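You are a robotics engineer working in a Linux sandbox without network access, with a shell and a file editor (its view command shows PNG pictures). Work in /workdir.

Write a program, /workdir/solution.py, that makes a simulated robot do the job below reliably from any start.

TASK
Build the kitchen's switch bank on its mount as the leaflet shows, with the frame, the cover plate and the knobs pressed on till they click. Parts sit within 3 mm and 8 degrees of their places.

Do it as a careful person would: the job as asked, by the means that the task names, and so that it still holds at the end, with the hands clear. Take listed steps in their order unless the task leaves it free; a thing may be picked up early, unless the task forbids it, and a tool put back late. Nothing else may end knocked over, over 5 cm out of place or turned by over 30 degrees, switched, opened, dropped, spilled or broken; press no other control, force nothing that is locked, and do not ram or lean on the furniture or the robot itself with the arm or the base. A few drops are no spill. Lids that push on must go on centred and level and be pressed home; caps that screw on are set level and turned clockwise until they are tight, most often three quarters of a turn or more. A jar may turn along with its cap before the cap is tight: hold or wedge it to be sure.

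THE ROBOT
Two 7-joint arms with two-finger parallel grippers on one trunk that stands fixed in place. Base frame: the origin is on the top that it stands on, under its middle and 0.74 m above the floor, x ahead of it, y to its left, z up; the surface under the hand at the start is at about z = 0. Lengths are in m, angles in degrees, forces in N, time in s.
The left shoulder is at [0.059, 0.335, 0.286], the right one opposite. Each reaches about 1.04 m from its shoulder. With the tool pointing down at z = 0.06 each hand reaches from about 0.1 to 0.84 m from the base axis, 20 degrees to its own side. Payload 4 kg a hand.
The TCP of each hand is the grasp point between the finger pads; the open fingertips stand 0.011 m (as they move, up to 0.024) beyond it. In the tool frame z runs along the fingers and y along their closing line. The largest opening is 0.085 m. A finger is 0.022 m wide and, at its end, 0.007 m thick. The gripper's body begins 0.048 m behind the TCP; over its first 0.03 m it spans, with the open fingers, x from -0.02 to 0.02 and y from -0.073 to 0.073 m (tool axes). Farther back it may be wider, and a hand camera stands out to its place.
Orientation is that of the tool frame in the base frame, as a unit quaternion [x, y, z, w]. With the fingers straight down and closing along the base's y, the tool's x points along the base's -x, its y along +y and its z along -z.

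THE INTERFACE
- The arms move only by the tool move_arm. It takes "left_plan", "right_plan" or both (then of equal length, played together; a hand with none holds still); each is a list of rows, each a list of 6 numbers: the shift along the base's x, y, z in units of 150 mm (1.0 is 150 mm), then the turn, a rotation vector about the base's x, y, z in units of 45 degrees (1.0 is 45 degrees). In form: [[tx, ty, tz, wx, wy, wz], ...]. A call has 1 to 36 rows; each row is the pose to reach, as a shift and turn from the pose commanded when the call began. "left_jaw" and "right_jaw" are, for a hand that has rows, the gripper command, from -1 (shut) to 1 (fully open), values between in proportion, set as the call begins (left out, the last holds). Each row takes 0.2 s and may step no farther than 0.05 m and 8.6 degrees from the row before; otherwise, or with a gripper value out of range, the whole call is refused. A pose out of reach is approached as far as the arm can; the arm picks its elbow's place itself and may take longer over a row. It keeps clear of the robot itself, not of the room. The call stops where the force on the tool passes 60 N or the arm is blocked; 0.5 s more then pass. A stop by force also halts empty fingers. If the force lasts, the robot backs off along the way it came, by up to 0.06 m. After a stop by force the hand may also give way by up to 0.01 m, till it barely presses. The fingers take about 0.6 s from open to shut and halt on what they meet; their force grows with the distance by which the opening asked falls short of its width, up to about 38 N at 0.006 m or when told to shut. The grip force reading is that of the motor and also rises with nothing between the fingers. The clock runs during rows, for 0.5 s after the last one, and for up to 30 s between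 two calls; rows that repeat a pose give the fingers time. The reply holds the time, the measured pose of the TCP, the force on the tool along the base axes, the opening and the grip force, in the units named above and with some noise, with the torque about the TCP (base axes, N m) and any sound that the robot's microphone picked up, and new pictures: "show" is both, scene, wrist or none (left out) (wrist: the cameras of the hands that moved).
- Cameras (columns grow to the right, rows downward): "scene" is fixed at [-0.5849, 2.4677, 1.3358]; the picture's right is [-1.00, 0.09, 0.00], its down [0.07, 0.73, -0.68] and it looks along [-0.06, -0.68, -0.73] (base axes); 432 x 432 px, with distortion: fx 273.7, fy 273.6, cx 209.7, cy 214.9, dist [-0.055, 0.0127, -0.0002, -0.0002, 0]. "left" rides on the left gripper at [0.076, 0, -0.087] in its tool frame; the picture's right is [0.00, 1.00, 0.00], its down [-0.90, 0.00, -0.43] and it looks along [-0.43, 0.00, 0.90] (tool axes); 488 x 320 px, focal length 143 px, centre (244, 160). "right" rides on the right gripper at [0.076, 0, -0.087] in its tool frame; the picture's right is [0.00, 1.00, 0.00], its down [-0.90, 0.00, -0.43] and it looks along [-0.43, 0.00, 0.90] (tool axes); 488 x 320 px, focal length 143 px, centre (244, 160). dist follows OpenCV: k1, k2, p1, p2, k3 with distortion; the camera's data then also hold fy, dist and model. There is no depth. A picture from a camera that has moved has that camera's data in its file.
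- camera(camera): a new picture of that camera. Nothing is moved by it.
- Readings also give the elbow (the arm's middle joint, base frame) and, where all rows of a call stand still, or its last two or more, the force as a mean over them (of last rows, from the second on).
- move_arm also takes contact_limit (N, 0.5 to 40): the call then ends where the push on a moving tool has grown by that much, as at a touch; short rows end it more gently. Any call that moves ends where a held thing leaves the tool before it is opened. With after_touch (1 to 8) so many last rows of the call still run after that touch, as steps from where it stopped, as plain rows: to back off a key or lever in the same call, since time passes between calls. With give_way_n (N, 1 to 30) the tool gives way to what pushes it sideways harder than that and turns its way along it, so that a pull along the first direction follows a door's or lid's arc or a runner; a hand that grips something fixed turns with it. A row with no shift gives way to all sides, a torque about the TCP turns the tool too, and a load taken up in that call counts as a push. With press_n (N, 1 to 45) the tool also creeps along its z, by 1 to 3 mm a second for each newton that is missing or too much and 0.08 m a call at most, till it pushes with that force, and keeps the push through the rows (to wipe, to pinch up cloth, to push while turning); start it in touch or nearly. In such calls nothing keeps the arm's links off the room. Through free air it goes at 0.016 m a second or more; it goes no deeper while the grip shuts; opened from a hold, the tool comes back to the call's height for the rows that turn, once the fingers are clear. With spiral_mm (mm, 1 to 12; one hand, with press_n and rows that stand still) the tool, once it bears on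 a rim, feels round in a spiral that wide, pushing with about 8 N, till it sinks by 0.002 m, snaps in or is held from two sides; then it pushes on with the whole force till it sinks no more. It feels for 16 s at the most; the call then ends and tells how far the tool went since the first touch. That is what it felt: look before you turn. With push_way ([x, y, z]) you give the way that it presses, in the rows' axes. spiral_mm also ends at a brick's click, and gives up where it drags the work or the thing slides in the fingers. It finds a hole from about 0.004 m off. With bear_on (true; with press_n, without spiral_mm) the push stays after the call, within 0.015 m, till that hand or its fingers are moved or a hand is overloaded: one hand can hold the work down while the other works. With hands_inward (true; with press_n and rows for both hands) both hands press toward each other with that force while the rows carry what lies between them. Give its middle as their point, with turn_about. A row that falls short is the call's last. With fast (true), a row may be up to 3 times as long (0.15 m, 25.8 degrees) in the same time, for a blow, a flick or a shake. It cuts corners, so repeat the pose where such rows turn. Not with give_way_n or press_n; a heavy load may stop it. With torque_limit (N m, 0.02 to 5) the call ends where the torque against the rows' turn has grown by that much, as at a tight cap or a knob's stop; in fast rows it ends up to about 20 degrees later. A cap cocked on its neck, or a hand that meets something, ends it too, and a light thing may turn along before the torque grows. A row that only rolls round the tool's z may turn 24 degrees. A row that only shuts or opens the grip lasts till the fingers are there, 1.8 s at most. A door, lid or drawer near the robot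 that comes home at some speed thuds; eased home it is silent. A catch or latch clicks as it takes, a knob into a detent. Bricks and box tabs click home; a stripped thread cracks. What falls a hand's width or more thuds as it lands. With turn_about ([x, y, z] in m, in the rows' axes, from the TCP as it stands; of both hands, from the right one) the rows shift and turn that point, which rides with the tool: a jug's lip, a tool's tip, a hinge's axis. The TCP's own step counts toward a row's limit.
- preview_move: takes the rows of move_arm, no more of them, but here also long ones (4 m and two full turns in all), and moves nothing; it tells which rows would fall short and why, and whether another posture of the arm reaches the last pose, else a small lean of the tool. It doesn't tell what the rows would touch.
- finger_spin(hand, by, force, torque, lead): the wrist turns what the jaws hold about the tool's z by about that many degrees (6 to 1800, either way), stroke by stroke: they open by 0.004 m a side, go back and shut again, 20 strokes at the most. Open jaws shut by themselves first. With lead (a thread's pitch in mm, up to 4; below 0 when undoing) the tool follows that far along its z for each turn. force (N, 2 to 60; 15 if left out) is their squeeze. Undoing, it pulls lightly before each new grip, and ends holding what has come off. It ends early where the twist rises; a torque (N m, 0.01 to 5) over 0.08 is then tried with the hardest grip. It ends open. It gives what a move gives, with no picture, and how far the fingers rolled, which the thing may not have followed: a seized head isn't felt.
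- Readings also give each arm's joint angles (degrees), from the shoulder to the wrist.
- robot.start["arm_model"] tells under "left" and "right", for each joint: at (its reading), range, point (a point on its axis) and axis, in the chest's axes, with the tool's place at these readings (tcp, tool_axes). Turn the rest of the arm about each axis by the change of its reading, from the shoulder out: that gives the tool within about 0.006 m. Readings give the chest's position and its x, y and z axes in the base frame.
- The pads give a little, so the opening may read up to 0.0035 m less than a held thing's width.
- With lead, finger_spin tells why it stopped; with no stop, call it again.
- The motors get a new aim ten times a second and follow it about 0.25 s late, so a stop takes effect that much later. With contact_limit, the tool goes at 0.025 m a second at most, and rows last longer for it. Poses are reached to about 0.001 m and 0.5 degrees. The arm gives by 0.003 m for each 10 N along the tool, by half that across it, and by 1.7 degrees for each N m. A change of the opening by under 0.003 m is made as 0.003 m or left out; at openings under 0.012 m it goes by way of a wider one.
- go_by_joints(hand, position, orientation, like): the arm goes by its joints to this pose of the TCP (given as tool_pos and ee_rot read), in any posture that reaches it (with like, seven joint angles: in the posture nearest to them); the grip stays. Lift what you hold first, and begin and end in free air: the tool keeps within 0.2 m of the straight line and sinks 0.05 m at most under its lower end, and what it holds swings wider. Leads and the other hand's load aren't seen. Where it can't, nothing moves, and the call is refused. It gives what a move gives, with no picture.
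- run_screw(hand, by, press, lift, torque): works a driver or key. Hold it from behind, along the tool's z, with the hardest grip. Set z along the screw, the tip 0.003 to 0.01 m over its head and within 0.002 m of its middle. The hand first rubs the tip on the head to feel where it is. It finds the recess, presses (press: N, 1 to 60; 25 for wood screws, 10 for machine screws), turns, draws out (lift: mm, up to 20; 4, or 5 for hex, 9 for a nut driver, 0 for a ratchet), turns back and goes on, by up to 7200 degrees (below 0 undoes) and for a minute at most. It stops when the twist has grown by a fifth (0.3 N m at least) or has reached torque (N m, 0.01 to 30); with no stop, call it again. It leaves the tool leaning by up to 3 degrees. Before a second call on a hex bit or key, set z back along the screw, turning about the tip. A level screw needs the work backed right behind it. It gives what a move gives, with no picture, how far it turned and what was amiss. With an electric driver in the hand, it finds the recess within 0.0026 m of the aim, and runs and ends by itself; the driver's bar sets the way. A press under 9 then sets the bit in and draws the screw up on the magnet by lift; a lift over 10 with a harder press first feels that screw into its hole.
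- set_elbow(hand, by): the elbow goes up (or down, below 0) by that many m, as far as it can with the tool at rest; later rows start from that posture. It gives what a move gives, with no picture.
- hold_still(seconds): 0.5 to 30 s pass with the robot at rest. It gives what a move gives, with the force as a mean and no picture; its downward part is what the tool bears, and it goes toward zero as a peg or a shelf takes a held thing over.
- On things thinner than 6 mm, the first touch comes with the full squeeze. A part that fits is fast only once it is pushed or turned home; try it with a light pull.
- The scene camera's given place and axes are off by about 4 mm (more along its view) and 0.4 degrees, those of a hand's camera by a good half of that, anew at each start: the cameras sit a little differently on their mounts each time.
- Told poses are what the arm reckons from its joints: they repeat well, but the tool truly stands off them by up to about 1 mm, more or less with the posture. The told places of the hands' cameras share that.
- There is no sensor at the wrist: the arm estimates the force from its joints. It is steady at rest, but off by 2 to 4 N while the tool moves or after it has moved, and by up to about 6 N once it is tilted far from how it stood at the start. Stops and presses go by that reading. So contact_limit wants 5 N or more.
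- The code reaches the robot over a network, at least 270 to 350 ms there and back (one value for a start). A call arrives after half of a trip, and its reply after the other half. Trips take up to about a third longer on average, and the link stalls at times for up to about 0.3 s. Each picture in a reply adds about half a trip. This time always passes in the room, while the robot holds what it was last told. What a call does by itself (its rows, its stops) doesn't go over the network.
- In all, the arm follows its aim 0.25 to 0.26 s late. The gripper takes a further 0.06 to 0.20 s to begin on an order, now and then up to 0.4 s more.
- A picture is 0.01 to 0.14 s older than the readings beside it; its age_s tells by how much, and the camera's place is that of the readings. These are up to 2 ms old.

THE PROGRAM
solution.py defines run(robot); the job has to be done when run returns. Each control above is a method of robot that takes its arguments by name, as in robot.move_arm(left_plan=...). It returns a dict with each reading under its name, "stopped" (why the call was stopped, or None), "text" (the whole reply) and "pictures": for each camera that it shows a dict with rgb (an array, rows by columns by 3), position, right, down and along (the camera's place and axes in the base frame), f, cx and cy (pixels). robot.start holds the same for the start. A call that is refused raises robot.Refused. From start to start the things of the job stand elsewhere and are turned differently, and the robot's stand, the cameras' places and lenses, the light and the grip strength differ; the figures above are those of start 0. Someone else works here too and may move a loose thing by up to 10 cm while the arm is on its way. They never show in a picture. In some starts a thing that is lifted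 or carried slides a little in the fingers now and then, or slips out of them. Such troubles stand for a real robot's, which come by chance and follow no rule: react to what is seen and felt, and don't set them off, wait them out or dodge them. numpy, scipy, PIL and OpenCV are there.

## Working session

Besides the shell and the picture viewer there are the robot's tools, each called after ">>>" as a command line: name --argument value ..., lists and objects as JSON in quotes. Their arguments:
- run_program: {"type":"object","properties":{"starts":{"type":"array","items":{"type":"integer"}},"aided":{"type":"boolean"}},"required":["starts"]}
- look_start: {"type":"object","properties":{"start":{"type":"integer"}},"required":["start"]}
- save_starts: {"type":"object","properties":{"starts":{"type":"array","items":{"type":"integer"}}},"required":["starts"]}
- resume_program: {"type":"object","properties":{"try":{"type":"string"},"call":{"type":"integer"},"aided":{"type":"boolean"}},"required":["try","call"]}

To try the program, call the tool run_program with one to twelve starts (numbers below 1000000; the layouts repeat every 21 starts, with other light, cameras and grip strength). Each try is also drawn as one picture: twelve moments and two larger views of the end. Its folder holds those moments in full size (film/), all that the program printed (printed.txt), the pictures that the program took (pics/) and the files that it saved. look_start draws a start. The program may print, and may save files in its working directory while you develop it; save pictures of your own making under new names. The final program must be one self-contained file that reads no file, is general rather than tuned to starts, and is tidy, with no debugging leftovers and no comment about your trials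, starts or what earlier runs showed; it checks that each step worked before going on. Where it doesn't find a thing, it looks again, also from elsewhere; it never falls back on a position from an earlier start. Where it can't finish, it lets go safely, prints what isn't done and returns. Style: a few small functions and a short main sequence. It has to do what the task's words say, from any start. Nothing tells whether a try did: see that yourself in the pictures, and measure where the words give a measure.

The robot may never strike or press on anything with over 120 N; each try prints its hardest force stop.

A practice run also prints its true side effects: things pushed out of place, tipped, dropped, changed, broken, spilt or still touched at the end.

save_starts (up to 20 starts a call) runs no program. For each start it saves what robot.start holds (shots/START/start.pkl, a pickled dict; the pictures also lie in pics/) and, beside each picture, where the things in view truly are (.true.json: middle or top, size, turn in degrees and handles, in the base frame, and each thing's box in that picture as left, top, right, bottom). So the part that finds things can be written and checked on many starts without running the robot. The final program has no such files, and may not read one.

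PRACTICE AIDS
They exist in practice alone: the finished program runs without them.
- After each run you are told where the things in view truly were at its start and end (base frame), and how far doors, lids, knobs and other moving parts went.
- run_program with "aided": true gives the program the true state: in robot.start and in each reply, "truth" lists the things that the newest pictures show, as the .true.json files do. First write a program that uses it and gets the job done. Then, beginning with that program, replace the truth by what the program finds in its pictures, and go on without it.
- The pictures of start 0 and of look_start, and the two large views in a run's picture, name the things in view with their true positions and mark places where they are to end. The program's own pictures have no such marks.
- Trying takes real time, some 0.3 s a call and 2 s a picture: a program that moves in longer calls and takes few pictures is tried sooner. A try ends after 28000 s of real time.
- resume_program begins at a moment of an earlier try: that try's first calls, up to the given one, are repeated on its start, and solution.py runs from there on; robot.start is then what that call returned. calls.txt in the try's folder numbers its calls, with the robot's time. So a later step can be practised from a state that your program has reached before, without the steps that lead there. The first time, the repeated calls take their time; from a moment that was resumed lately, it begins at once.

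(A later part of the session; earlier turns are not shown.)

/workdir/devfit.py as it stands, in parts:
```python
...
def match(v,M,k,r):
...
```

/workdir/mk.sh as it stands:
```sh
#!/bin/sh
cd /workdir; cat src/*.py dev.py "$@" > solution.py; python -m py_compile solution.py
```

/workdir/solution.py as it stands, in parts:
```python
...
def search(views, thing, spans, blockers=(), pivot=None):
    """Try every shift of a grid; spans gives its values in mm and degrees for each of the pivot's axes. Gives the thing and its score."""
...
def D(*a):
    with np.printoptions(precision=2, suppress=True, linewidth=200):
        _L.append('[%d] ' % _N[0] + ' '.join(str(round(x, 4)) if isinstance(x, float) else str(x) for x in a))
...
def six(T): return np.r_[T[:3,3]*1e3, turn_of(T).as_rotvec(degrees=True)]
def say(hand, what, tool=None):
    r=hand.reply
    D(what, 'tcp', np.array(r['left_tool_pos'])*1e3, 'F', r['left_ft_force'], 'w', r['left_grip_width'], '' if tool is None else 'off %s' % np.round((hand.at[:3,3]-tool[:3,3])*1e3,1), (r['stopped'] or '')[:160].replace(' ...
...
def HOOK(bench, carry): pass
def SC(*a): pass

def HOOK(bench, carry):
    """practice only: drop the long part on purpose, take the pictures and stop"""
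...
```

```bash
cd /workdir; cat src/5_*.py src/6_*.py
```

```text
# ---------------------------------------------------------------- choosing a grasp

HOVER = 0.055
LEANS = range(-18, 61, 6)
SYMMETRY = {"cover": [0], "knob": range(0, 360, 15)}


@dataclass(eq=False)
class Grasp:
    """The tool's pose in the thing's frame, the thing's width there, and whether the pads hold it square."""
    tool: np.ndarray
    width: float
    cost: float
    square: bool = True

    @property
    def opening(self):
        return self.width + 14 * MM if self.width else 0

    def put(self, at):
        return replace(self, tool=at @ self.tool)


def pad(width, lean, lowest):
    """A leaning tool with its pads' lowest corner at a height in mm, and the points of a pad."""
    points = np.array(list(product(np.linspace(-11, 11, 23), [0], np.linspace(-37, 0, 38)))) * MM + (0, 0, fingertip(width * MM))
    tool = tool_pose((0, 0, 0), 0, lean)
    tool = raised(tool, lowest * MM - moved(tool, points)[:, 2].min())
    return tool, moved(tool, points) / MM


def pinch(yaw, width, lowest, band, leans=LEANS, aside=(0,), cost=0.0, square=True):
    """Grasps with the pads' touch on a band of the thing's height centred, or aside; sizes in mm."""
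    grasps = []
    for lean in leans:
        tool, points = pad(width, lean, lowest)
        middle = points[(points[:, 2] > band[0]) & (points[:, 2] < band[1]), 0].mean()
        grasps += [Grasp(pose(yaw=yaw) @ pose(((x - middle) * MM, 0, 0)) @ tool, width * MM, cost + ((lean - 15) / 15) ** 2 + abs(x), square)
                   for x in aside]
    return grasps


@lru_cache
def firm_grasps(kind):
    """Grasps that are good for fitting a part."""
    if kind == "frame":
        return pinch(0, 55, 1.5, (0, 8), range(0, 25, 6)) + pinch(90, 48, 1.5, (0, 8), cost=6)
    if kind == "cover":
        return pinch(90, 57, 4, (0, 21)) + pinch(-90, 57, 4, (0, 21))
    if kind == "knob":
        return pinch(0, 21, 2.5, (0, 14), aside=(-4, 0, 4))
    return pinch(0, 32, 18, (23, 31), aside=(-4, 0, 4)) + pinch(90, 24, 18, (23, 31), aside=(-4, 0, 4), cost=2)


@lru_cache
def loose_grasps(kind, rest):
    """Grasps that are good enough to take a part out of a tight spot."""
    if kind in LONG_PARTS:
        return firm_grasps(kind)
    thing, grasps = resting(kind, rest), []
    lowests, band = ((18, 22), (23, 31)) if kind in MODULES and not thing.upset else ((2.5, 6), (0, 14))
    for yaw in range(0, 360 if thing.rest != "upright" else 15 if kind == "knob" else 180, 15):
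        width = np.ptp(thing.put(pose(yaw=-yaw)).corners[:, 1]) / MM + (kind == "knob")
        for lowest in lowests:
            grasps += pinch(yaw, width, lowest, band, aside=(-5, 0, 5), square=False,
                            cost=3 * (kind != "lump" and yaw % 90 > 0) + (lowest - lowests[0]) / 2)
    return [grasp.put(inv(thing.at)) for grasp in grasps]


@lru_cache
def turning_grasps(kind):
    """Grasps from a slant, which clear the table both where the part stands on one end and where it lies on its side."""
    sides = [(0, 21, 21)] if kind == "knob" else [(0, 32, 24), (90, 24, 32)]
    grasps = []
    for (yaw, width, thick), lean, rest in product(sides, (-42, -30, -18, 48, 60, 72), ("upright", "head down")):
        tool, points = pad(width, lean, 14 if kind in MODULES and rest == "upright" else 2.5)
        x = 3 - thick / 2 - points[:, 0].min() if lean > 0 else thick / 2 - 3 - points[:, 0].max()
        grasps.append(Grasp(inv(resting(kind, rest).at) @ pose(yaw=yaw) @ pose((x * MM, 0, 0)) @ tool, width * MM, 0, False))
    return grasps


def pushes(thing):
    """Ways of setting the shut fingertips on a part's top."""
    top = resting(thing.kind, thing.rest).corners[:, 2].max() / MM
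    return [replace(grasp, cost=grasp.cost + abs(y)).put(inv(thing.at) @ thing.footing @ pose(yaw=yaw) @ pose((0, y * MM, 0)))
            for yaw in range(0, 360, 15) for grasp in pinch(0, 0, top, (top - 1, top + 0.5)) for y in (-5, 0, 5)]


@dataclass(eq=False)
class Stand:
    """Where the tool takes or leaves a thing, the shift from there to where it hovers, and the arm's posture as it hovers."""
    thing: Thing
    tool: np.ndarray
    lift: np.ndarray
    joints: np.ndarray
    cost: float


def stands(thing, grasp, obstacles, near, slants=(0, 0.06), turns=None):
    """The ways of coming down on a thing with this grasp, the best first; a slant comes in from the wrist's side."""
    found = []
    for turn in turns or SYMMETRY.get(thing.kind, (0, 180)):
        tool = thing.at @ pose(yaw=turn) @ grasp.tool
        if tool[2, 2] > -0.2 or abs(tool[2, 1]) > 0.3 or not in_reach(tool):
            continue
        snug = gaps([tool], hand_points(round(grasp.width / MM)), obstacles).min() + 2 * MM
        for slant in slants if snug > 0.5 * MM else ():
            lift = pose(yaw=yaw_of(tool))[:3, :3] @ (-slant, 0, HOVER)
            path = [pose(lift * share) @ tool for share in np.linspace(0, 1, 7)]
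            gap = min(snug, gaps(path, hand_points(round(grasp.opening / MM)), obstacles).min())
            joints, cost = posture_for(path[-1], near, 1 / 150) if gap > 0.5 * MM and all(map(in_reach, path)) else (None, 0)
            if joints is not None:
                cost += posture_for(raised(tool, -8 * MM), joints, 1 / 30)[1] + max(0, 6 - gap / MM) ** 2 / 3 + 3 * bool(slant)
                found.append(Stand(thing, tool, pose(lift), joints, cost))
                if gap > min(snug, 6 * MM) - MM:
                    break
    return sorted((stand for stand in found if stand.cost < np.inf), key=lambda stand: stand.cost)


@dataclass(eq=False)
class Carry:
    """How a thing gets from where it is to another place."""
    grasp: Grasp
    take: Stand
    leave: Stand
    cost: float


def choose(bench, things, places, grasps):
    """The best way of carrying one of the things to one of the places, or None."""
    best = None
    for grasp, place in product(sorted(grasps, key=lambda grasp: grasp.cost), places):
        if best and grasp.cost + 4 > best.cost:
            break
        for leave, thing in product(stands(place, grasp, bench.obstacles(), bench.hand.joints, [0])[:1], things):
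            for take in stands(thing, grasp, bench.obstacles(thing), leave.joints):
                cost = grasp.cost + take.cost + leave.cost + bench.bad_luck(take) + bench.bad_luck(leave)
                if best is None or cost < best.cost:
                    best = Carry(grasp, take, leave, cost)
    return best


# ---------------------------------------------------------------- the bench

CAMERA = np.array([0.076, 0, -0.087])
UNKNOWN_ROOM = [block(3000, 3000, -100, 110), block(330, 2000, -200, 0, x=165).put(pose((0.43, 0.3, 0), pitch=-54))]
STRAY_PARTS = block(3000, 3000, -100, 40)
FIRST_LOOKS = [(0.28, 0.5), (0.28, 0.25), (0.25, 0.7), (0.3, 0.05)]
WIDE_LOOKS = [(-0.11, 0.2, -45), (0.05, 0.24, -90), (0.2, 0.22, 0), (0.17, 0, 0), (0.2, -0.22, 0), (0.05, -0.22, 90), (-0.11, -0.2, 60)]
CLOSE_LOOKS = [(0.02, -0.12), (0.1, 0), (0.02, 0.12)]


def leaflet_plan(mount):
    """The parts in their places, in the order of the leaflet's steps; the slots count from the mount's blue end."""
    slots = (3.5 - np.arange(8)) * PITCH
    modules = ["dimmer"] * 4 + ["white"] * 2 + ["red", "orange"]
    return [thing.put(mount) for thing in (
        Thing("frame", pose((0, 0, 0.04))),
        *(Thing(kind, pose((0, y, 0.0255), 90)) for kind, y in zip(modules, slots)),
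        Thing("cover", pose((0, 0, 0.04))),
        *(Thing("knob", pose((0, y, 0.062))) for y in slots[:4]))]


class Bench:
    """What is known of the bench: what is built, what is still to be fitted, the loose parts and what else is in the way."""

    def __init__(self, hand):
        self.hand = hand
        self.built, self.todo, self.loose, self.tried = [], [], [], []
        self.fixed = UNKNOWN_ROOM
        self.wide_views, self.close_views = [], []
        self.mount = self.floor = None

    def blockers(self, but=None):
        return ROBOT_BOXES + boxes_of(self.built + [thing for thing in self.loose if thing is not but])

    def obstacles(self, but=None):
        return self.fixed + self.blockers(but)

    def bad_luck(self, stand):
        """The extra cost of a grasp that is like those tried in vain."""
        return 10 * sum(apart(stand.tool, tool) < 0.015 and turn_of(inv(tool) @ stand.tool).magnitude() < 0.3 for tool in self.tried)

    def tries_at(self, thing):
        return sum(apart(thing.at, tool) < 0.06 for tool in self.tried)

    def go(self, target, joints=None):
        self.hand.travel(target, self.obstacles() + [STRAY_PARTS], joints)

    def look_from(self, eye, facing, tilt=10):
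        """A view from about this place, as a list that is empty where the arm can't get there."""
        away = np.r_[(eye - SHOULDER)[:2], 0]
        eye = eye + away * max(0, 0.13 / norm(away) - 1)
        options = []
        for turn, lean in product(range(-120, 121, 15), (5, 15, 25, 35, 45)):
            tool = tool_pose(eye, facing + turn, lean) @ pose(-CAMERA)
            joints, cost = posture_for(tool, self.hand.joints)
            if joints is not None and gaps([tool], self.hand.points(), self.obstacles() + [STRAY_PARTS]).min() > 0.015:
                options.append((cost + (turn / 35) ** 2 + ((lean - tilt) / 12) ** 2, tool))
        for _, tool in sorted(options, key=lambda option: option[0])[:4]:
            with suppress(Trouble):
                self.go(tool)
                return [self.hand.look()]
        return []

    def look_wide(self, shift=(0, 0)):
        return [view for x, y, facing in WIDE_LOOKS for view in self.look_from(np.r_[self.mount[:2, 3] + (x, y) + shift, 0.28], facing)]

    def look_near(self, spot):
        return [view for angle in (0, 120, 240) for view in self.look_from(moved(pose(spot, angle), np.array([[0.08, 0, 0.195]]))[0], angle, 35)]

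    def look_again(self, earlier_views):
        self.hand.grip(0.085)
        views = []
        for earlier in earlier_views:
            with suppress(Trouble):
                self.go(earlier.tool, earlier.joints)
                views.append(self.hand.look(earlier))
        return views

    def first_survey(self):
        views = []
        for x, y in FIRST_LOOKS:
            if self.mount is None:
                views += self.look_from(np.array([x, y, 0.36]), 0)
                self.mount = find_mount(views)
        if self.mount is None:
            raise Trouble("the mount was not found")
        self.wide_views = self.look_wide()
        self.close_views = [view for xy in CLOSE_LOOKS for view in self.look_from(np.r_[self.mount[:2, 3] + xy, 0.26], 0, 25)]
        views += self.wide_views + self.close_views
        self.hand.camera_error, self.mount = calibrate(views, self.mount)
        D('cal', self.hand.camera_error * 1e3, six(self.mount))
        self.built, self.todo = [Thing("mount", self.mount)], leaflet_plan(self.mount)
        self.take_stock(views)

    def take_stock(self, views):
        """Find the leaflet and the parts still to be fitted: the large ones, what has moved since the earlier views, then the rest."""
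        chart, found = Chart(views, self.mount), []

        def taken():
            return boxes_of(self.built + found) + ROBOT_BOXES

        def missing(family):
            return sum(family_of(goal) == family for goal in self.todo) - sum(family_of(thing) == family for thing in found)

        leaflet = chart.find("leaflet", taken(), 1)
        found += leaflet
        for family in LONG_PARTS:
            found += chart.find(family, taken(), missing(family))
        clouds = chart.lumps(taken())
        self.loose += [lump(cloud) for cloud in clouds]
        for cloud in clouds:
            found.append(self.examine(cloud, views, taken()))
        for family in ("module", "knob"):
            found += chart.find(family, taken(), missing(family))
        complete = all(missing(family) <= 0 for family in FAMILIES)
        self.loose = [chart.named(thing, boxes_of(self.built + leaflet) + ROBOT_BOXES) for thing in found[len(leaflet):]
                      if thing.kind != "lump" or not complete]
        D('found', ' '.join('%s%s(%.0f,%.0f,%.0f)' % (t.kind, '/' + t.rest if t.upset else '', *t.footing[:2, 3] * 1e3, yaw_of(t.footing)) for t in found))
        self.floor = chart.floor
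        clutter = chart.clutter(taken() + [block(0, 0, 0, 10, radius=130)])
        self.fixed = [TABLE, clutter] + (boxes_of(leaflet) or UNKNOWN_ROOM[1:])
        return complete and not any(thing.upset for thing in self.loose)

    def examine(self, cloud, views, blockers):
        """Make out from close by what a new cloud of points on the table is."""
        middle, thing = cloud.mean(0), None
        D('lump', len(cloud), middle * 1e3, cloud.min(0) * 1e3, cloud.max(0) * 1e3)
        if cloud[:, 2].min() < 0.01:
            kinds = {"white" if goal.kind in ("red", "orange") else goal.kind for goal in self.todo} & {"white", "dimmer", "knob"}
            views = self.look_near(middle * (1, 1, 0)) + sorted(views, key=lambda view: norm(view.eye - middle))[:3]
            thing = Chart(views, self.mount).recognise(middle, sorted(kinds), blockers)
        return thing or lump(cloud)

    def free_spots(self, near):
        """Open places on the table within easy reach, the best first."""
        spots = self.floor[::12, ::12].reshape(-1, 3) + (0, 0, 4 * MM)
        room = depth_in([box for box in self.obstacles() if box is not TABLE], spots)
        cost = norm(spots - near[:3, 3], axis=1) + 2 * np.abs(norm((spots - SHOULDER)[:, :2], axis=1) - 0.33) - 5 * room.clip(0, 0.07)
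        chosen = []
        for spot in spots[np.argsort(cost)][room[np.argsort(cost)] > 0.04] * (1, 1, 0):
            if all(norm(spot - other) > 0.06 for other in chosen):
                chosen.append(spot)
        return chosen[:6]
```

```bash
cd /workdir; cat src/7_*.py; cat t_long.py; cat exp_long.py; cat lib.py
```

```text
# ---------------------------------------------------------------- handling the parts

DOWN = [0, 0, -1]
DROP = 6.5 * MM
AWKWARD = 17
ATTEMPTS = 20


def approach(bench, grasp, stand):
    """Go over a loose thing and look at it again; gives the tool's pose for the grasp."""
    hand = bench.hand
    bench.tried.append(stand.tool)
    hand.grip(grasp.opening)
    bench.go(stand.lift @ stand.tool, stand.joints)
    if stand.thing.kind == "lump":
        return stand.tool
    seen, score = locate([hand.look()], stand.thing, bench.blockers(stand.thing), (12, 12), 6)
    D('hover', six(inv(stand.thing.footing) @ seen.footing), score, truth(hand, seen))
    if score < (0.1 if seen.kind == "knob" else 0.18) or apart(seen.footing, stand.thing.footing) > 4 * MM:
        raise Trouble("it is no longer where it was")
    return seen.at @ inv(stand.thing.at) @ stand.tool


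def take(bench, carry):
    hand, grasp, thing = bench.hand, carry.grasp, carry.take.thing
    D('==', thing.kind, thing.rest, six(thing.footing), 'width', grasp.width, 'lean', np.degrees(np.arcsin(carry.take.tool[2, 0])), 'cost', carry.cost)
    tool = approach(bench, grasp, carry.take)
    hand.lower(carry.take.lift @ tool, tool, limit=8)
    say(hand, 'down', tool)
    arrived = apart(hand.at, tool) < 3 * MM
    if arrived:
        hand.grip(0)
        say(hand, 'shut', tool)
    if not arrived or hand.opening < THINNEST or grasp.square and abs(hand.opening - grasp.width) > 3 * MM:
        let_go(hand, grasp, carry.take)
        raise Trouble("the fingers did not get hold of it")
    held = replace(thing, at=hand.at @ pose((inv(hand.at) @ tool)[:3, 3] * (1, 0, 1)) @ inv(grasp.tool))
    if grasp.square:
        held, share = refit([hand.look()], held, (2, 0.2, 0.05, 0.05, 0.05, 0.1), bench.blockers(thing),
                            pivot=pose(hand.at[:3, 3], yaw_of(hand.at)))
        D('held0', six(grasp.tool @ inv(hand.at) @ held.at), share)
        if share < 0.5 and thing.kind in LONG_PARTS:
            let_go(hand, grasp, carry.take)
            raise Trouble("it sits wrongly in the fingers")
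    bench.loose.remove(thing)
    hand.load = held.put(inv(hand.at))
    hand.move(carry.take.lift @ tool)
    hand.check_load()


def let_go(hand, grasp, stand):
    hand.grip(grasp.opening)
    hand.load = None
    hand.move(stand.lift @ hand.aim)


def set_down(bench, grasp, stand):
    bench.go(stand.lift @ stand.tool)
    bench.hand.lower(raised(stand.tool, -1 * MM), limit=6)
    say(bench.hand, 'set down', stand.tool)
    let_go(bench.hand, grasp, stand)


def put_aside(bench, carry):
    """Lay the held part on an open place, or else where it came from."""
    thing, places = carry.take.thing, []
    if thing.kind not in LONG_PARTS:
        places = [stand for spot, yaw in product(bench.free_spots(bench.hand.at)[:3], range(0, 360, 45)) for stand in stands(
            resting(thing.kind, thing.rest).put(pose(spot, yaw)), carry.grasp, bench.obstacles(), bench.hand.joints, [0])]
    for stand in sorted(places, key=lambda stand: stand.cost)[:3] + [carry.take]:
        with suppress(Trouble):
            if bench.hand.load:
                set_down(bench, carry.grasp, stand)


def line_up(bench, grasp, stand):
    """Look at the held part and at what it goes onto; gives the tool's pose that puts it in its place."""
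    hand, place = bench.hand, stand.tool @ inv(grasp.tool)
    view = hand.look()
    hand.check_load()
    held = hand.load.put(hand.at)
    if held.kind in LONG_PARTS:
        held, share = refit([view], held, (0.3, 0.2, 4, 0.1, 1.5, 0.1), reaches=(6, 4, 3, 2, 1.5, 1.5),
                            pivot=pose(hand.at[:3, 3] + 0.015 * hand.at[:3, 2], yaw_of(hand.at)))
        D('held', six(inv(hand.load.put(hand.at).at) @ held.at), share)
    marks = [thing for thing in bench.built if thing.kind in ("mount", "frame", "cover")]
    shift, share = fit([view], marks, (2, 2, 0.3, 0.1, 0.1, 0.5), boxes_of([held] + [thing for thing in bench.built if thing not in marks]), place)
    D('ref', six(inv(place) @ shift @ place), share, truth(hand, held))
    if share > 0.5:
        place = pose((*(shift @ place)[:2, 3], place[2, 3]), yaw_of(shift @ place))
    return place @ inv(held.at) @ hand.at


def seat(bench, grasp, stand):
    """Lower the held part onto its seat, feeling round for it if it lands early; all but the modules are pressed till they click."""
    hand, module = bench.hand, stand.thing.kind in MODULES
    bench.go(stand.lift @ stand.tool)
    hand.lower(raised(line_up(bench, grasp, stand), 0.028 if module else 0.018), limit=10)
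    tool, clicks = line_up(bench, grasp, stand), hand.clicks
    hand.move(raised(tool, hand.at[2, 3] - tool[2, 3]), rest=1)
    hand.move(tool, contact_limit=6)
    say(hand, 'insert', tool)
    if hand.at[2, 3] > tool[2, 3] + 3.5 * MM:
        hand.move(hand.at, rest=10, press_n=10, push_way=DOWN, spiral_mm=4)
        say(hand, 'spiral', tool)
    for force in (30, 35):
        if not module and hand.clicks == clicks:
            hand.move(hand.at, rest=10, press_n=force, push_way=DOWN)
            say(hand, 'press', tool)
    hand.check_load()
    if hand.at[2, 3] > tool[2, 3] + 9 * MM if module else hand.clicks == clicks:
        hand.move(raised(hand.at, HOVER + tool[2, 3] - hand.at[2, 3]))
        raise Trouble("it did not go onto its seat")
    let_go(hand, grasp, stand)


def in_place(bench, goal, views):
    """Whether the pictures show this part in its place."""
    blockers = boxes_of(bench.built) if goal.kind in MODULES else []
    seen, score = search(views, goal, [span(4, 1), span(4, 1), span(14, 1), [0], [0], [0]], blockers)
    D('placed', six(inv(goal.at) @ seen.at), score, search(views, goal, [[0]] * 6, blockers)[1], truth(bench.hand, goal))
    return score > 0.25 and apart(seen.at, goal.at) < 7 * MM


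def drag(bench, thing):
    """Draw a part that the fingers can't get round into the open, with the fingertips on its top."""
    hand, obstacles, shifts = bench.hand, bench.obstacles(thing), []
    for yaw, length in product(range(0, 360, 20), (0.025, 0.045, 0.07)):
        shift = pose(pose(yaw=yaw)[:3, 0] * length)
        way = np.linspace(thing.corners, moved(shift, thing.corners), 7)[1:] * (1, 1, 0) + (0, 0, 4 * MM)
        room = depth_in([box for box in obstacles if box is not TABLE], way).min(1)
        if room.min() > 2 * MM:
            shifts.append((min(room[-1], 0.03) + 0.3 * min(norm((way[-1].mean(0) - SHOULDER)[:2]), 0.25), shift))
    touches = [(grasp.cost + stand.cost + bench.bad_luck(stand), stand) for grasp in pushes(thing)
               for stand in stands(thing, grasp, obstacles, hand.joints, turns=[0])]
    for (_, shift), (_, stand) in product(sorted(shifts, key=lambda pair: -pair[0]), sorted(touches, key=lambda pair: pair[0])[:12]):
        ends = [shift @ stand.tool, stand.lift @ shift @ stand.tool]
        if all(len(postures(end)[0]) for end in ends) and gaps(ends, hand_points(0), obstacles).min() > 2 * MM:
            D('== drag', thing.kind, six(thing.footing), shift[:2, 3], 'lean', np.degrees(np.arcsin(stand.tool[2, 0])), yaw_of(stand.tool))
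            bench.tried.append(stand.tool)
            hand.grip(0)
            bench.go(stand.lift @ stand.tool, stand.joints)
            hand.lower(raised(stand.tool, -3 * MM), limit=6)
            say(hand, 'touch', stand.tool)
            if hand.reply["stopped"] and apart(hand.at, stand.tool) < 4 * MM:
                hand.move(shift @ hand.at, step=0.003, press_n=8, push_way=DOWN)
                say(hand, 'dragged', stand.tool)
            hand.move(stand.lift @ hand.at)
            return True
    return False


def staging(bench, thing, grasps, rest, onward):
    """A way of setting a part to rest at an open place; onward keeps those of the places that serve the next step. Or None."""
    grasps = [grasp for grasp in grasps if stands(thing, grasp, bench.obstacles(thing), bench.hand.joints)]
    for spot in bench.free_spots(thing.at) if grasps else []:
        places = [resting(thing.kind, rest).put(pose(spot, yaw)) for yaw in range(0, 360, 45)]
        carry = choose(bench, [thing], onward(places), grasps)
        if carry:
            D('stage', rest, six(carry.leave.thing.footing), 'lean', np.degrees(np.arcsin(carry.leave.tool[2, 0])))
            return carry
    return None


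def way_up(bench, thing):
    """A way of turning an upset part a quarter turn toward upright, or else of moving it to where that can be done. Or None."""
    def turnable(places):
        return [place for place in places if thing.kind == "lump"
                or any(stands(place, grasp, bench.obstacles(thing), bench.hand.joints) for grasp in turning_grasps(thing.kind))]

    side = "flat" if thing.kind == "knob" else "edgeways"
    turn = thing.kind != "lump" and staging(bench, thing, turning_grasps(thing.kind), *(
        (side, turnable) if thing.rest == "head down" else ("upright", list)))
    return turn or staging(bench, thing, loose_grasps(thing.kind, thing.rest), thing.rest, turnable)


def way_in(bench, things, place):
    """A way of carrying one of the parts to its place, or where that is awkward, to an open place from where it is easy. Or None."""
    def handy(places):
        onward = choose(bench, places[:4], [place], firm_grasps(place.kind))
        return [onward.take.thing] if onward and onward.cost < AWKWARD else []

    ways = [choose(bench, things, [place], firm_grasps(place.kind))]
    if not ways[0] or ways[0].cost > AWKWARD:
        ways += islice(filter(None, (staging(bench, thing, loose_grasps(thing.kind, "upright"), "upright", handy) for thing in things)), 1)
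    return min(filter(None, ways), key=lambda way: way.cost, default=None)


def next_things(bench, goal):
    """The loose things to choose from: first a dropped part, which may be in the way, unless that has been tried often."""
    upset = sorted((thing for thing in bench.loose if thing.upset), key=lambda thing: bench.tries_at(thing) + 2 * (thing.kind == "lump"))
    ready = [thing for thing in bench.loose if thing.kind == goal.kind and not thing.upset]
    return ready if ready and (not upset or bench.tries_at(upset[0]) > 3) else upset[:1]


def try_part(bench, goal, things):
    """Fit a part and tell that it is seated, or else only bring one nearer to where and how it can be taken for that."""
    if not things:
        raise Trouble("it was not found")
    place, upset = goal.put(pose((0, 0, DROP * (goal.kind in MODULES)))), things[0].upset
    carry = way_up(bench, things[0]) if upset else way_in(bench, things, place)
    if (not carry or carry.cost > AWKWARD and goal.kind == "knob" and not upset) and drag(bench, things[0]):
        return False
    if not carry:
        bench.tried.append(things[0].at)
        raise Trouble("it can't be reached")
    take(bench, carry)
    try:
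        HOOK(bench, carry)
        (seat if carry.leave.thing is place else set_down)(bench, carry.grasp, carry.leave)
    except Trouble:
        bench.tried.append(carry.leave.tool)
        put_aside(bench, carry)
        raise
    return carry.leave.thing is place


def fit_part(bench, goal):
    """Get one part into its place, looking over the bench again after every mishap or move."""
    bench.tried = []
    for attempt in range(ATTEMPTS):
        seated, things = False, next_things(bench, goal)
        try:
            seated = try_part(bench, goal, things)
        except Trouble as why:
            print(f"{goal.kind}: {why}")
            D('TROUBLE', why)
        close = bench.look_again(bench.close_views)
        if seated and in_place(bench, goal, close):
            bench.close_views = close
            return
        wide = bench.look_again(bench.wide_views)
        others = bench.look_wide(pose(yaw=137 * attempt)[:2, 0] * 0.05) if not things or attempt % 4 == 3 else []
        D('STOCK')
        if bench.take_stock(close + wide + others):
            bench.close_views, bench.wide_views = close, wide
    raise Trouble(f"the {goal.kind} could not be fitted")


def run(robot):
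    bench = Bench(Hand(robot))
    park_right_arm(robot)
    try:
        bench.first_survey()
        while bench.todo:
            fit_part(bench, bench.todo[0])
            bench.built.append(bench.todo.pop(0))
        print("The switch bank is built.")
    except Trouble as why:
        print(f"Not finished: {why}. Still to be fitted: {', '.join(goal.kind for goal in bench.todo) or 'everything'}.")
    bench.look_again(bench.wide_views[:1])
from lib import *
import lib,sys,time
from multiprocessing import Pool
lib.D=lambda *a:None
def case(run):
    log=nlog(run); k=cal_of(run); mount=mount_of(run)
    n=(marks(run,'DROP') or [37])[-1] if run!='015_start6' else 37
    kind='cover' if run.startswith('017') else 'frame'
    allv=[(i,e[2]) for i,e in enumerate(log) if i and 'left' in (e[2].get('pictures') or {})]
    now=[r for i,r in allv if i>n][:10]; views=[]
    for r in now:
        old=[q for i,q in allv if i<=n and norm(np.subtract(q['left_tool_pos'],r['left_tool_pos']))<.003 and abs(np.dot(q['left_ee_rot'],r['left_ee_rot']))>.999][-1]
        views.append(mkview(r,k,mkview(old,k)))
    built=[Thing('mount',mount)]+(leaflet_plan(mount)[:9] if kind=='cover' else [])
    T=[t for t in parts_in(now) if KIND[t['name']]==kind][0]
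    return kind,views,mount,built,T
def one(run):
    kind,views,mount,built,T=case(run)
    chart=Chart(views,mount); found=[]
    taken=lambda: boxes_of(built+found)+ROBOT_BOXES
    found+=chart.find('leaflet',taken(),1)
    if kind=='frame': found+=chart.find('cover',taken(),1)
    t0=time.time(); clouds=chart.lumps(taken()); up=chart.find(kind,taken(),1)
    sc=lambda t: search(views,t,[[0]]*6,taken())[1]
    def err(t):
        c=t.corners; mid=(t.at@[0,0,{'frame':.004,'cover':.0105}[kind],1])[:3]
        return 'd%s yaw%.1f tilt%.0f sc%.2f'%(np.round((mid-T['centre'])*1e3,1),(yaw_of(t.at)+90-T['yaw']+90)%180-90,np.degrees(np.arccos(min(1,t.at[2,2]))),sc(t))
    s=f"{run} z{T['centre'][2]} tilt{T['tilt']} clouds {[(len(c),round(bounds(c)[2]*1e3)) for c in clouds]} | up "+(err(up[0]) if up else '-')
    f=chart.fallen(kind,taken()) if hasattr(chart,'fallen') else []
    s+=' | fallen '+(err(f[0]) if f else '-')+' %.0fs'%(time.time()-t0)
    im=[show(v,f,sc=1,blockers=taken()) for v in views[:3]]
    return s,im
if __name__=='__main__':
    runs=[d.split('/')[1] for p in sys.argv[1:] for d in sorted(glob.glob(f'runs/{p}*'))]
    res=Pool(2).map(one,runs)
    for s,_ in res: print(s)
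    pickle.dump([im for _,im in res],open('long_im.pk','wb'))

def HOOK(bench, carry):
    """practice only: drop the long part on purpose, take the pictures and stop"""
    hand = bench.hand; goal = bench.todo[0]
    if goal.kind != DROP_KIND or carry.leave.thing.at[2, 3] < 0.03: return
    dice = np.random.default_rng(int(abs(bench.loose[0].at[1, 3]) * 1e5) + 5)
    a, b = hand.at, carry.leave.lift @ carry.leave.tool
    goalq = posture_for(b, hand.joints)[0]
    route = next(hand.routes(goalq, bench.obstacles() + [STRAY_PARTS]))
    line = np.vstack([joint_line(p, q) for p, q in zip([hand.joints] + route, route)])
    dist = norm(forward(line)[:, :2, 3] - b[:2, 3], axis=1)
    want = dice.choice([0.0, 0.02, 0.04, 0.055, 0.07, 0.09])
    q = line[np.abs(dist - want).argmin()]
    bench.go(forward(q)[0], q)
    hand.move(pose(np.r_[dice.normal(0, 0.008, 2), 0.005]) @ hand.at, step=0.01, opening=0.085)
    hand.load = None
    hand.move(raised(hand.at, 0.04))
    D('DROP', goal.kind, want, six(hand.at)[:3])
    bench.look_again(bench.close_views); bench.look_again(bench.wide_views)
    D('END')
    raise SystemExit
_run0 = _run
def _run(robot):
    with suppress(SystemExit): _run0(robot)
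DROP_KIND = 'cover'
import glob,pickle,numpy as np,cv2
np.set_printoptions(precision=2,suppress=True,linewidth=200)
exec(compile(''.join(open(f).read() for f in sorted(glob.glob('/workdir/src/*.py'))),'sol','exec'))
def D(*a): print(*a)
def six(T): return np.r_[T[:3,3]*1e3, turn_of(T).as_rotvec(degrees=True)]
def getlog(run): return pickle.load(open(glob.glob(f'/workdir/runs/{run}*/log.pkl')[0],'rb'))
def mkview(r,k=np.zeros(6),earlier=None):
    from types import SimpleNamespace as N
    return View(N(reply=r,at=rigid(r['left_tool_pos'],Rot.from_quat(r['left_ee_rot'])),joints=np.array(r['left_joint angles']),opening=r['left_grip_width'],camera_error=k),earlier)
def views_of(log,k=np.zeros(6)):
    return [mkview(r,k) for n,kw,r in log[1:] if 'left' in (r.get('pictures') or {})]
def show(v,things=(),sc=2,crop=None,blockers=(),gamma=1):
    im=cv2.resize((255*(v.rgb[:,:,::-1]/255)**gamma).astype(np.uint8),None,fx=sc,fy=sc,interpolation=cv2.INTER_CUBIC)
    for t in things:
        e=v.outline([t],blockers)
        for u in (v.project(e[:,:3])+.5)*sc-.5: cv2.circle(im,(int(round(u[0])),int(round(u[1]))),0 if sc<4 else 1,(0,0,255),-1)
    return im if crop is None else im[crop[1]*sc:crop[3]*sc,crop[0]*sc:crop[2]*sc]
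def tile(ims,cols,out='/workdir/v/a.png'):
    H=max(i.shape[0] for i in ims);W=max(i.shape[1] for i in ims)
    M=np.zeros(((len(ims)+cols-1)//cols*H,cols*W,3),np.uint8)
    for k,i in enumerate(ims):
        r,c=divmod(k,cols);M[r*H:r*H+i.shape[0],c*W:c*W+i.shape[1]]=i if i.ndim==3 else i[...,None]
    cv2.imwrite(out,M)
def survey_log(s): return pickle.load(open(f"/workdir/runs/{7 if s<10 else 8:03d}_start{s}/log.pkl","rb"))
KIND={'dimmer module':'dimmer','white switch':'white','red switch':'red','orange indicator':'orange','grid frame':'frame','cover plate':'cover','dimmer knob':'knob'}
def truth_items(r):
    t=r.get('truth'); 
    if t is None: return []
    if isinstance(t,dict): t=[x for v in t.values() for x in (v['things'] if isinstance(v,dict) else v)]
    return t
def all_truth(log):
    T={}
    for n,kw,r in log:
        for t in truth_items(r): T[(t['name'],tuple(t['centre']))]=t
    return list(T.values())
import re
def cal_of(run):
    m=re.search(r'cal \[(.*?)\]',open(f'/workdir/runs/{run}/dev.txt').read()); return np.array(m[1].split(),float)*1e-3
def view_at(run,n):
    """the view returned by call number n (as in dev.txt)"""
    log=[e for e in getlog(run) if 'refused' not in e[2]]
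    return mkview(log[n][2],cal_of(run))
def marks(run,word): return [int(l[1:l.index(']')]) for l in open(f'/workdir/runs/{run}/dev.txt') if l.split()[1:2]==[word]]
def nlog(run): return [e for e in getlog(run) if 'refused' not in e[2]]
def views_after(log,n,count,k):
    out=[]
    for e in log[n+1:]:
        if 'left' in (e[2].get('pictures') or {}): out.append((mkview(e[2],k),e[2]))
        if len(out)==count: break
    return out
def mount_of(run):
    m=re.search(r'cal \[.*?\] \[(.*?)\]',open(f'/workdir/runs/{run}/dev.txt').read()); v=np.array(m[1].split(),float); return pose(v[:3]*1e-3,v[5])
def parts_in(replies):
    T={}
    for r in replies:
        for t in truth_items(r):
            if t['name'] in KIND and not any(u['name']==t['name'] and norm(np.subtract(u['centre'],t['centre']))<.004 for u in T.values()): T[(t['name'],tuple(t['centre']))]=t
    return list(T.values())
def crop_at(v,pt,r=30,sc=4,things=()):
    u=v.project(np.array([pt],float))[0].round().astype(int); u=np.clip(u,(r,r),(488-r,320-r))
    return show(v,things,sc=sc,crop=(u[0]-r,u[1]-r,u[0]+r,u[1]+r))
SCS=[]
def SC(*a): SCS.append(a)
```

```bash
cd /workdir; cat > strip.py <<'E'
"""build the clean solution.py from src/*.py"""
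import glob,re,ast,py_compile
text=''.join(open(f).read() for f in sorted(glob.glob('src/*.py')))
out=[l for l in text.split('\n') if not re.match(r'\s*(D|say|SC|HOOK)\(',l)]
text='\n'.join(out)
# unused 'share' results
for a,b in []: assert a in text; text=text.replace(a,b)
text=re.sub(r'\n{4,}','\n\n\n',text)
open('solution.py','w').write(text); py_compile.compile('solution.py',doraise=True)
for w in ('D(','say(','truth','six(inv','HOOK','SC('):
    for l in text.split('\n'):
        if re.search(r'(?<![A-Za-z_])'+re.escape(w),l): print('LEFT',l[:150])
print(len(text.split('\n')),'lines')
E
python strip.py; python -m pyflakes solution.py 2>&1 | head
```

```text
LEFT             scores.append(cv2.filter2D(solid, -1, np.float32(2 * inside / inside.sum() - round_it / round_it.sum())) - 1)
1340 lines
python3.13: No module named pyflakes
```

>>> run_program --starts '[42,44,46,49]'

```text
start 42: the program ran to its end; ended at 1406 s after 519 calls; force stops 0; side effects: none; picture: runs/018_start42/film.png
truly, at the start (base frame, m): dimmer module middle [0.307, 0.588, 0.022], turned 62.0 degrees; dimmer module middle [0.307, 0.535, 0.022], turned -1.0 degrees; dimmer module middle [0.451, 0.556, 0.022], turned 30.0 degrees; white switch middle [0.388, 0.499, 0.019], turned -114.0 degrees; white switch middle [0.174, 0.331, 0.019], turned -66.0 degrees; red switch middle [0.428, 0.617, 0.019], turned 90.0 degrees; orange indicator middle [0.55, 0.613, 0.019], turned -31.0 degrees; grid frame middle [0.349, 0.322, 0.004], turned 97.0 degrees; cover plate middle [0.447, 0.337, 0.01], turned -90.0 degrees; dimmer knob middle [0.294, 0.057, 0.007], turned 70.0 degrees; dimmer knob middle [0.174, 0.256, 0.007], turned 104.0 degrees; dimmer knob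 middle [0.407, 0.115, 0.007], turned 90.0 degrees; dimmer knob middle [0.328, 0.141, 0.007], turned 17.0 degrees; switch leaflet middle [0.606, 0.35, 0.133], turned -92.0 degrees; wing nut middle [0.385, -0.055, 0.01], turned -90.0 degrees; blue dentil mould middle [0.265, -0.043, 0.01], turned 0.0 degrees
truly, at the end (base frame, m): orange indicator middle [0.255, 0.249, 0.045], turned -90.0 degrees; cover plate middle [0.255, 0.34, 0.05], turned -90.0 degrees; dimmer knob middle [0.256, 0.379, 0.069], turned 129.0 degrees; dimmer knob middle [0.255, 0.353, 0.069], turned -179.0 degrees; dimmer knob middle [0.255, 0.432, 0.069], turned 151.0 degrees; dimmer knob middle [0.255, 0.406, 0.069], turned 64.0 degrees; clamp block middle [0.426, -0.495, 0.027], turned 0.0 degrees; end board middle [0.28, -0.504, 0.028], turned 0.0 degrees; long board middle [0.417, -0.315, 0.031], turned -90.0 degrees; long board middle [0.457, -0.315, 0.031], turned -90.0 degrees; clamp block middle [0.426, -0.557, 0.027], turned 0.0 degrees; end board middle [0.28, -0.546, 0.028], turned 0.0 degrees; long board middle [0.497, -0.315, 0.031], turned -90.0 degrees; mould base middle [0.282, -0.315, 0.044], turned -90.0 degrees; mould leaflet middle [0.624, -0.315, 0.133], turned -90.0 degrees
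dimmer: it is no longer where it was
The switch bank is built.

start 44: the program ran to its end; ended at 4270 s after 1319 calls; force stops 0; side effects: none; picture: runs/018_start44/film.png
truly, at the start (base frame, m): dimmer module middle [0.297, 0.531, 0.022], turned -117.0 degrees; dimmer module middle [0.306, 0.392, 0.022], turned -83.0 degrees; dimmer module middle [0.508, 0.551, 0.022], turned -46.0 degrees; dimmer module middle [0.125, 0.25, 0.022], turned 0.0 degrees; white switch middle [0.192, 0.564, 0.019], turned -119.0 degrees; white switch middle [0.374, 0.483, 0.019], turned -46.0 degrees; red switch middle [0.306, 0.465, 0.019], turned -99.0 degrees; orange indicator middle [0.101, 0.519, 0.019], turned -144.0 degrees; grid frame middle [0.306, 0.225, 0.004], turned -85.0 degrees; cover plate middle [0.404, 0.223, 0.01], turned -86.0 degrees; dimmer knob middle [0.285, 0.066, 0.007], turned 158.0 degrees; switch leaflet middle [0.573, 0.211, 0.133], turned -91.0 degrees; wing nut middle [0.335, -0.105, 0.01], turned -90.0 degrees; blue dentil mould middle [0.215, -0.093, 0.01], turned 0.0 degrees; wing nut middle [0.335, -0.175, 0.01], turned -90.0 degrees; pink bead mould middle [0.215, -0.173, 0.01], turned 0.0 degrees
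truly, at the end (base frame, m): cover plate middle [0.205, 0.29, 0.05], turned -90.0 degrees; dimmer knob middle [0.205, 0.382, 0.069], turned -158.0 degrees; dimmer knob middle [0.205, 0.355, 0.069], turned -125.0 degrees; dimmer knob middle [0.124, 0.147, 0.01], turned -65.0 degrees; long board middle [0.367, -0.365, 0.031], turned -90.0 degrees; long board middle [0.407, -0.365, 0.031], turned -90.0 degrees; long board middle [0.447, -0.365, 0.031], turned -90.0 degrees; mould leaflet middle [0.574, -0.365, 0.133], turned -90.0 degrees; clamp block middle [0.376, -0.545, 0.027], turned 0.0 degrees; clamp block middle [0.376, -0.607, 0.027], turned 0.0 degrees; mould base middle [0.232, -0.365, 0.044], turned -90.0 degrees; end board middle [0.23, -0.554, 0.028], turned 0.0 degrees; end board middle [0.23, -0.596, 0.028], turned 0.0 degrees; wing nut middle [0.335, -0.175, 0.01], turned -90.0 degrees
knob: it slipped out of the fingers
knob: it was not found
knob: it was not found
knob: it was not found
knob: it was not found
knob: it was not found
knob: it was not found
knob: it was not found
knob: it was not found
knob: it was not found
knob: it was not found
knob: it was not found
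knob: it was not found
knob: it was not found
knob: it was not found
knob: it was not found
knob: it was not found
knob: it was not found
knob: it was not found
knob: it was not found
knob: it was not found
Not finished: the knob could not be fitted. Still to be fitted: knob.

start 46: the program ran to its end; ended at 5150 s after 1537 calls; force stops 0; side effects: none; picture: runs/018_start46/film.png
truly, at the start (base frame, m): dimmer module middle [0.015, 0.572, 0.022], turned -76.0 degrees; dimmer module middle [0.104, 0.632, 0.022], turned -51.0 degrees; dimmer module middle [0.105, 0.699, 0.022], turned 173.0 degrees; dimmer module middle [0.2, 0.677, 0.022], turned 57.0 degrees; white switch middle [0.386, 0.709, 0.019], turned -104.0 degrees; white switch middle [0.241, 0.757, 0.019], turned -159.0 degrees; red switch middle [0.307, 0.691, 0.019], turned -127.0 degrees; orange indicator middle [0.441, 0.744, 0.019], turned -169.0 degrees; grid frame middle [0.295, 0.414, 0.004], turned 92.0 degrees; cover plate middle [0.39, 0.465, 0.01], turned -93.0 degrees; dimmer knob middle [0.277, 0.219, 0.007], turned -151.0 degrees; dimmer knob middle [0.186, 0.32, 0.007], turned -170.0 degrees; dimmer knob middle [0.14, 0.234, 0.007], turned 37.0 degrees; dimmer knob middle [0.142, 0.415, 0.007], turned -134.0 degrees; wing nut middle [0.335, 0.025, 0.01], turned -90.0 degrees; wing nut middle [0.335, 0.095, 0.01], turned -90.0 degrees
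truly, at the end (base frame, m): dimmer module middle [0.205, 0.554, 0.048], turned -90.0 degrees; dimmer module middle [0.205, 0.529, 0.048], turned 90.0 degrees; dimmer module middle [0.206, 0.502, 0.048], turned 90.0 degrees; grid frame middle [0.205, 0.49, 0.044], turned 90.0 degrees; cover plate middle [0.26, 0.511, 0.055], turned -146.0 degrees; dimmer knob middle [0.142, 0.415, 0.007], turned -134.0 degrees; clamp block middle [0.376, -0.407, 0.027], turned 0.0 degrees; clamp block middle [0.376, -0.345, 0.027], turned 0.0 degrees; end board middle [0.23, -0.396, 0.028], turned 0.0 degrees; end board middle [0.23, -0.354, 0.028], turned 0.0 degrees; long board middle [0.367, -0.165, 0.031], turned -90.0 degrees; long board middle [0.407, -0.165, 0.031], turned -90.0 degrees; long board middle [0.447, -0.165, 0.031], turned -90.0 degrees; mould leaflet middle [0.574, -0.165, 0.133], turned -90.0 degrees
dimmer: it is no longer where it was
knob: the fingers did not get hold of it
knob: the fingers did not get hold of it
knob: the fingers did not get hold of it
knob: the fingers did not get hold of it
knob: the fingers did not get hold of it
knob: it did not go onto its seat
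knob: the fingers did not get hold of it
knob: the fingers did not get hold of it
knob: the fingers did not get hold of it
knob: it did not go onto its seat
knob: the fingers did not get hold of it
knob: it did not go onto its seat
knob: it did not go onto its seat
knob: it did not go onto its seat
knob: it did not go onto its seat
knob: it did not go onto its seat
knob: it did not go onto its seat
knob: it did not go onto its seat
Not finished: the knob could not be fitted. Still to be fitted: knob, knob, knob, knob.

start 49: the program ran to its end; ended at 1006 s after 410 calls; force stops 0; side effects: none; picture: runs/018_start49/film.png
truly, at the start (base frame, m): dimmer module middle [0.363, 0.683, 0.022], turned 61.0 degrees; dimmer module middle [0.177, 0.545, 0.022], turned 42.0 degrees; dimmer module middle [0.281, 0.649, 0.022], turned -43.0 degrees; dimmer module middle [0.45, 0.699, 0.022], turned -36.0 degrees; white switch middle [0.119, 0.606, 0.019], turned -44.0 degrees; white switch middle [0.389, 0.618, 0.019], turned -36.0 degrees; red switch middle [0.396, 0.739, 0.019], turned -80.0 degrees; orange indicator middle [0.053, 0.541, 0.019], turned 153.0 degrees; grid frame middle [0.349, 0.456, 0.004], turned -95.0 degrees; cover plate middle [0.448, 0.428, 0.01], turned -98.0 degrees; dimmer knob middle [0.142, 0.43, 0.007], turned -95.0 degrees; dimmer knob middle [0.151, 0.207, 0.007], turned -179.0 degrees; dimmer knob middle [0.284, 0.232, 0.007], turned 5.0 degrees; dimmer knob middle [0.403, 0.18, 0.007], turned -54.0 degrees; wing nut middle [0.385, -0.025, 0.01], turned -90.0 degrees; wing nut middle [0.385, 0.045, 0.01], turned -90.0 degrees
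truly, at the end (base frame, m): orange indicator middle [0.255, 0.349, 0.045], turned 90.0 degrees; cover plate middle [0.255, 0.44, 0.05], turned -90.0 degrees; dimmer knob middle [0.255, 0.48, 0.069], turned -65.0 degrees; dimmer knob middle [0.255, 0.453, 0.069], turned -49.0 degrees; dimmer knob middle [0.255, 0.505, 0.069], turned 59.0 degrees; dimmer knob middle [0.255, 0.531, 0.069], turned 11.0 degrees; clamp block middle [0.426, -0.395, 0.027], turned 0.0 degrees; clamp block middle [0.426, -0.457, 0.027], turned 0.0 degrees; end board middle [0.28, -0.404, 0.028], turned 0.0 degrees; end board middle [0.28, -0.446, 0.028], turned 0.0 degrees; long board middle [0.417, -0.215, 0.031], turned -90.0 degrees; long board middle [0.457, -0.215, 0.031], turned -90.0 degrees; long board middle [0.497, -0.215, 0.031], turned -90.0 degrees; mould base middle [0.282, -0.215, 0.044], turned -90.0 degrees; mould leaflet middle [0.624, -0.215, 0.133], turned -90.0 degrees
The switch bank is built.
```

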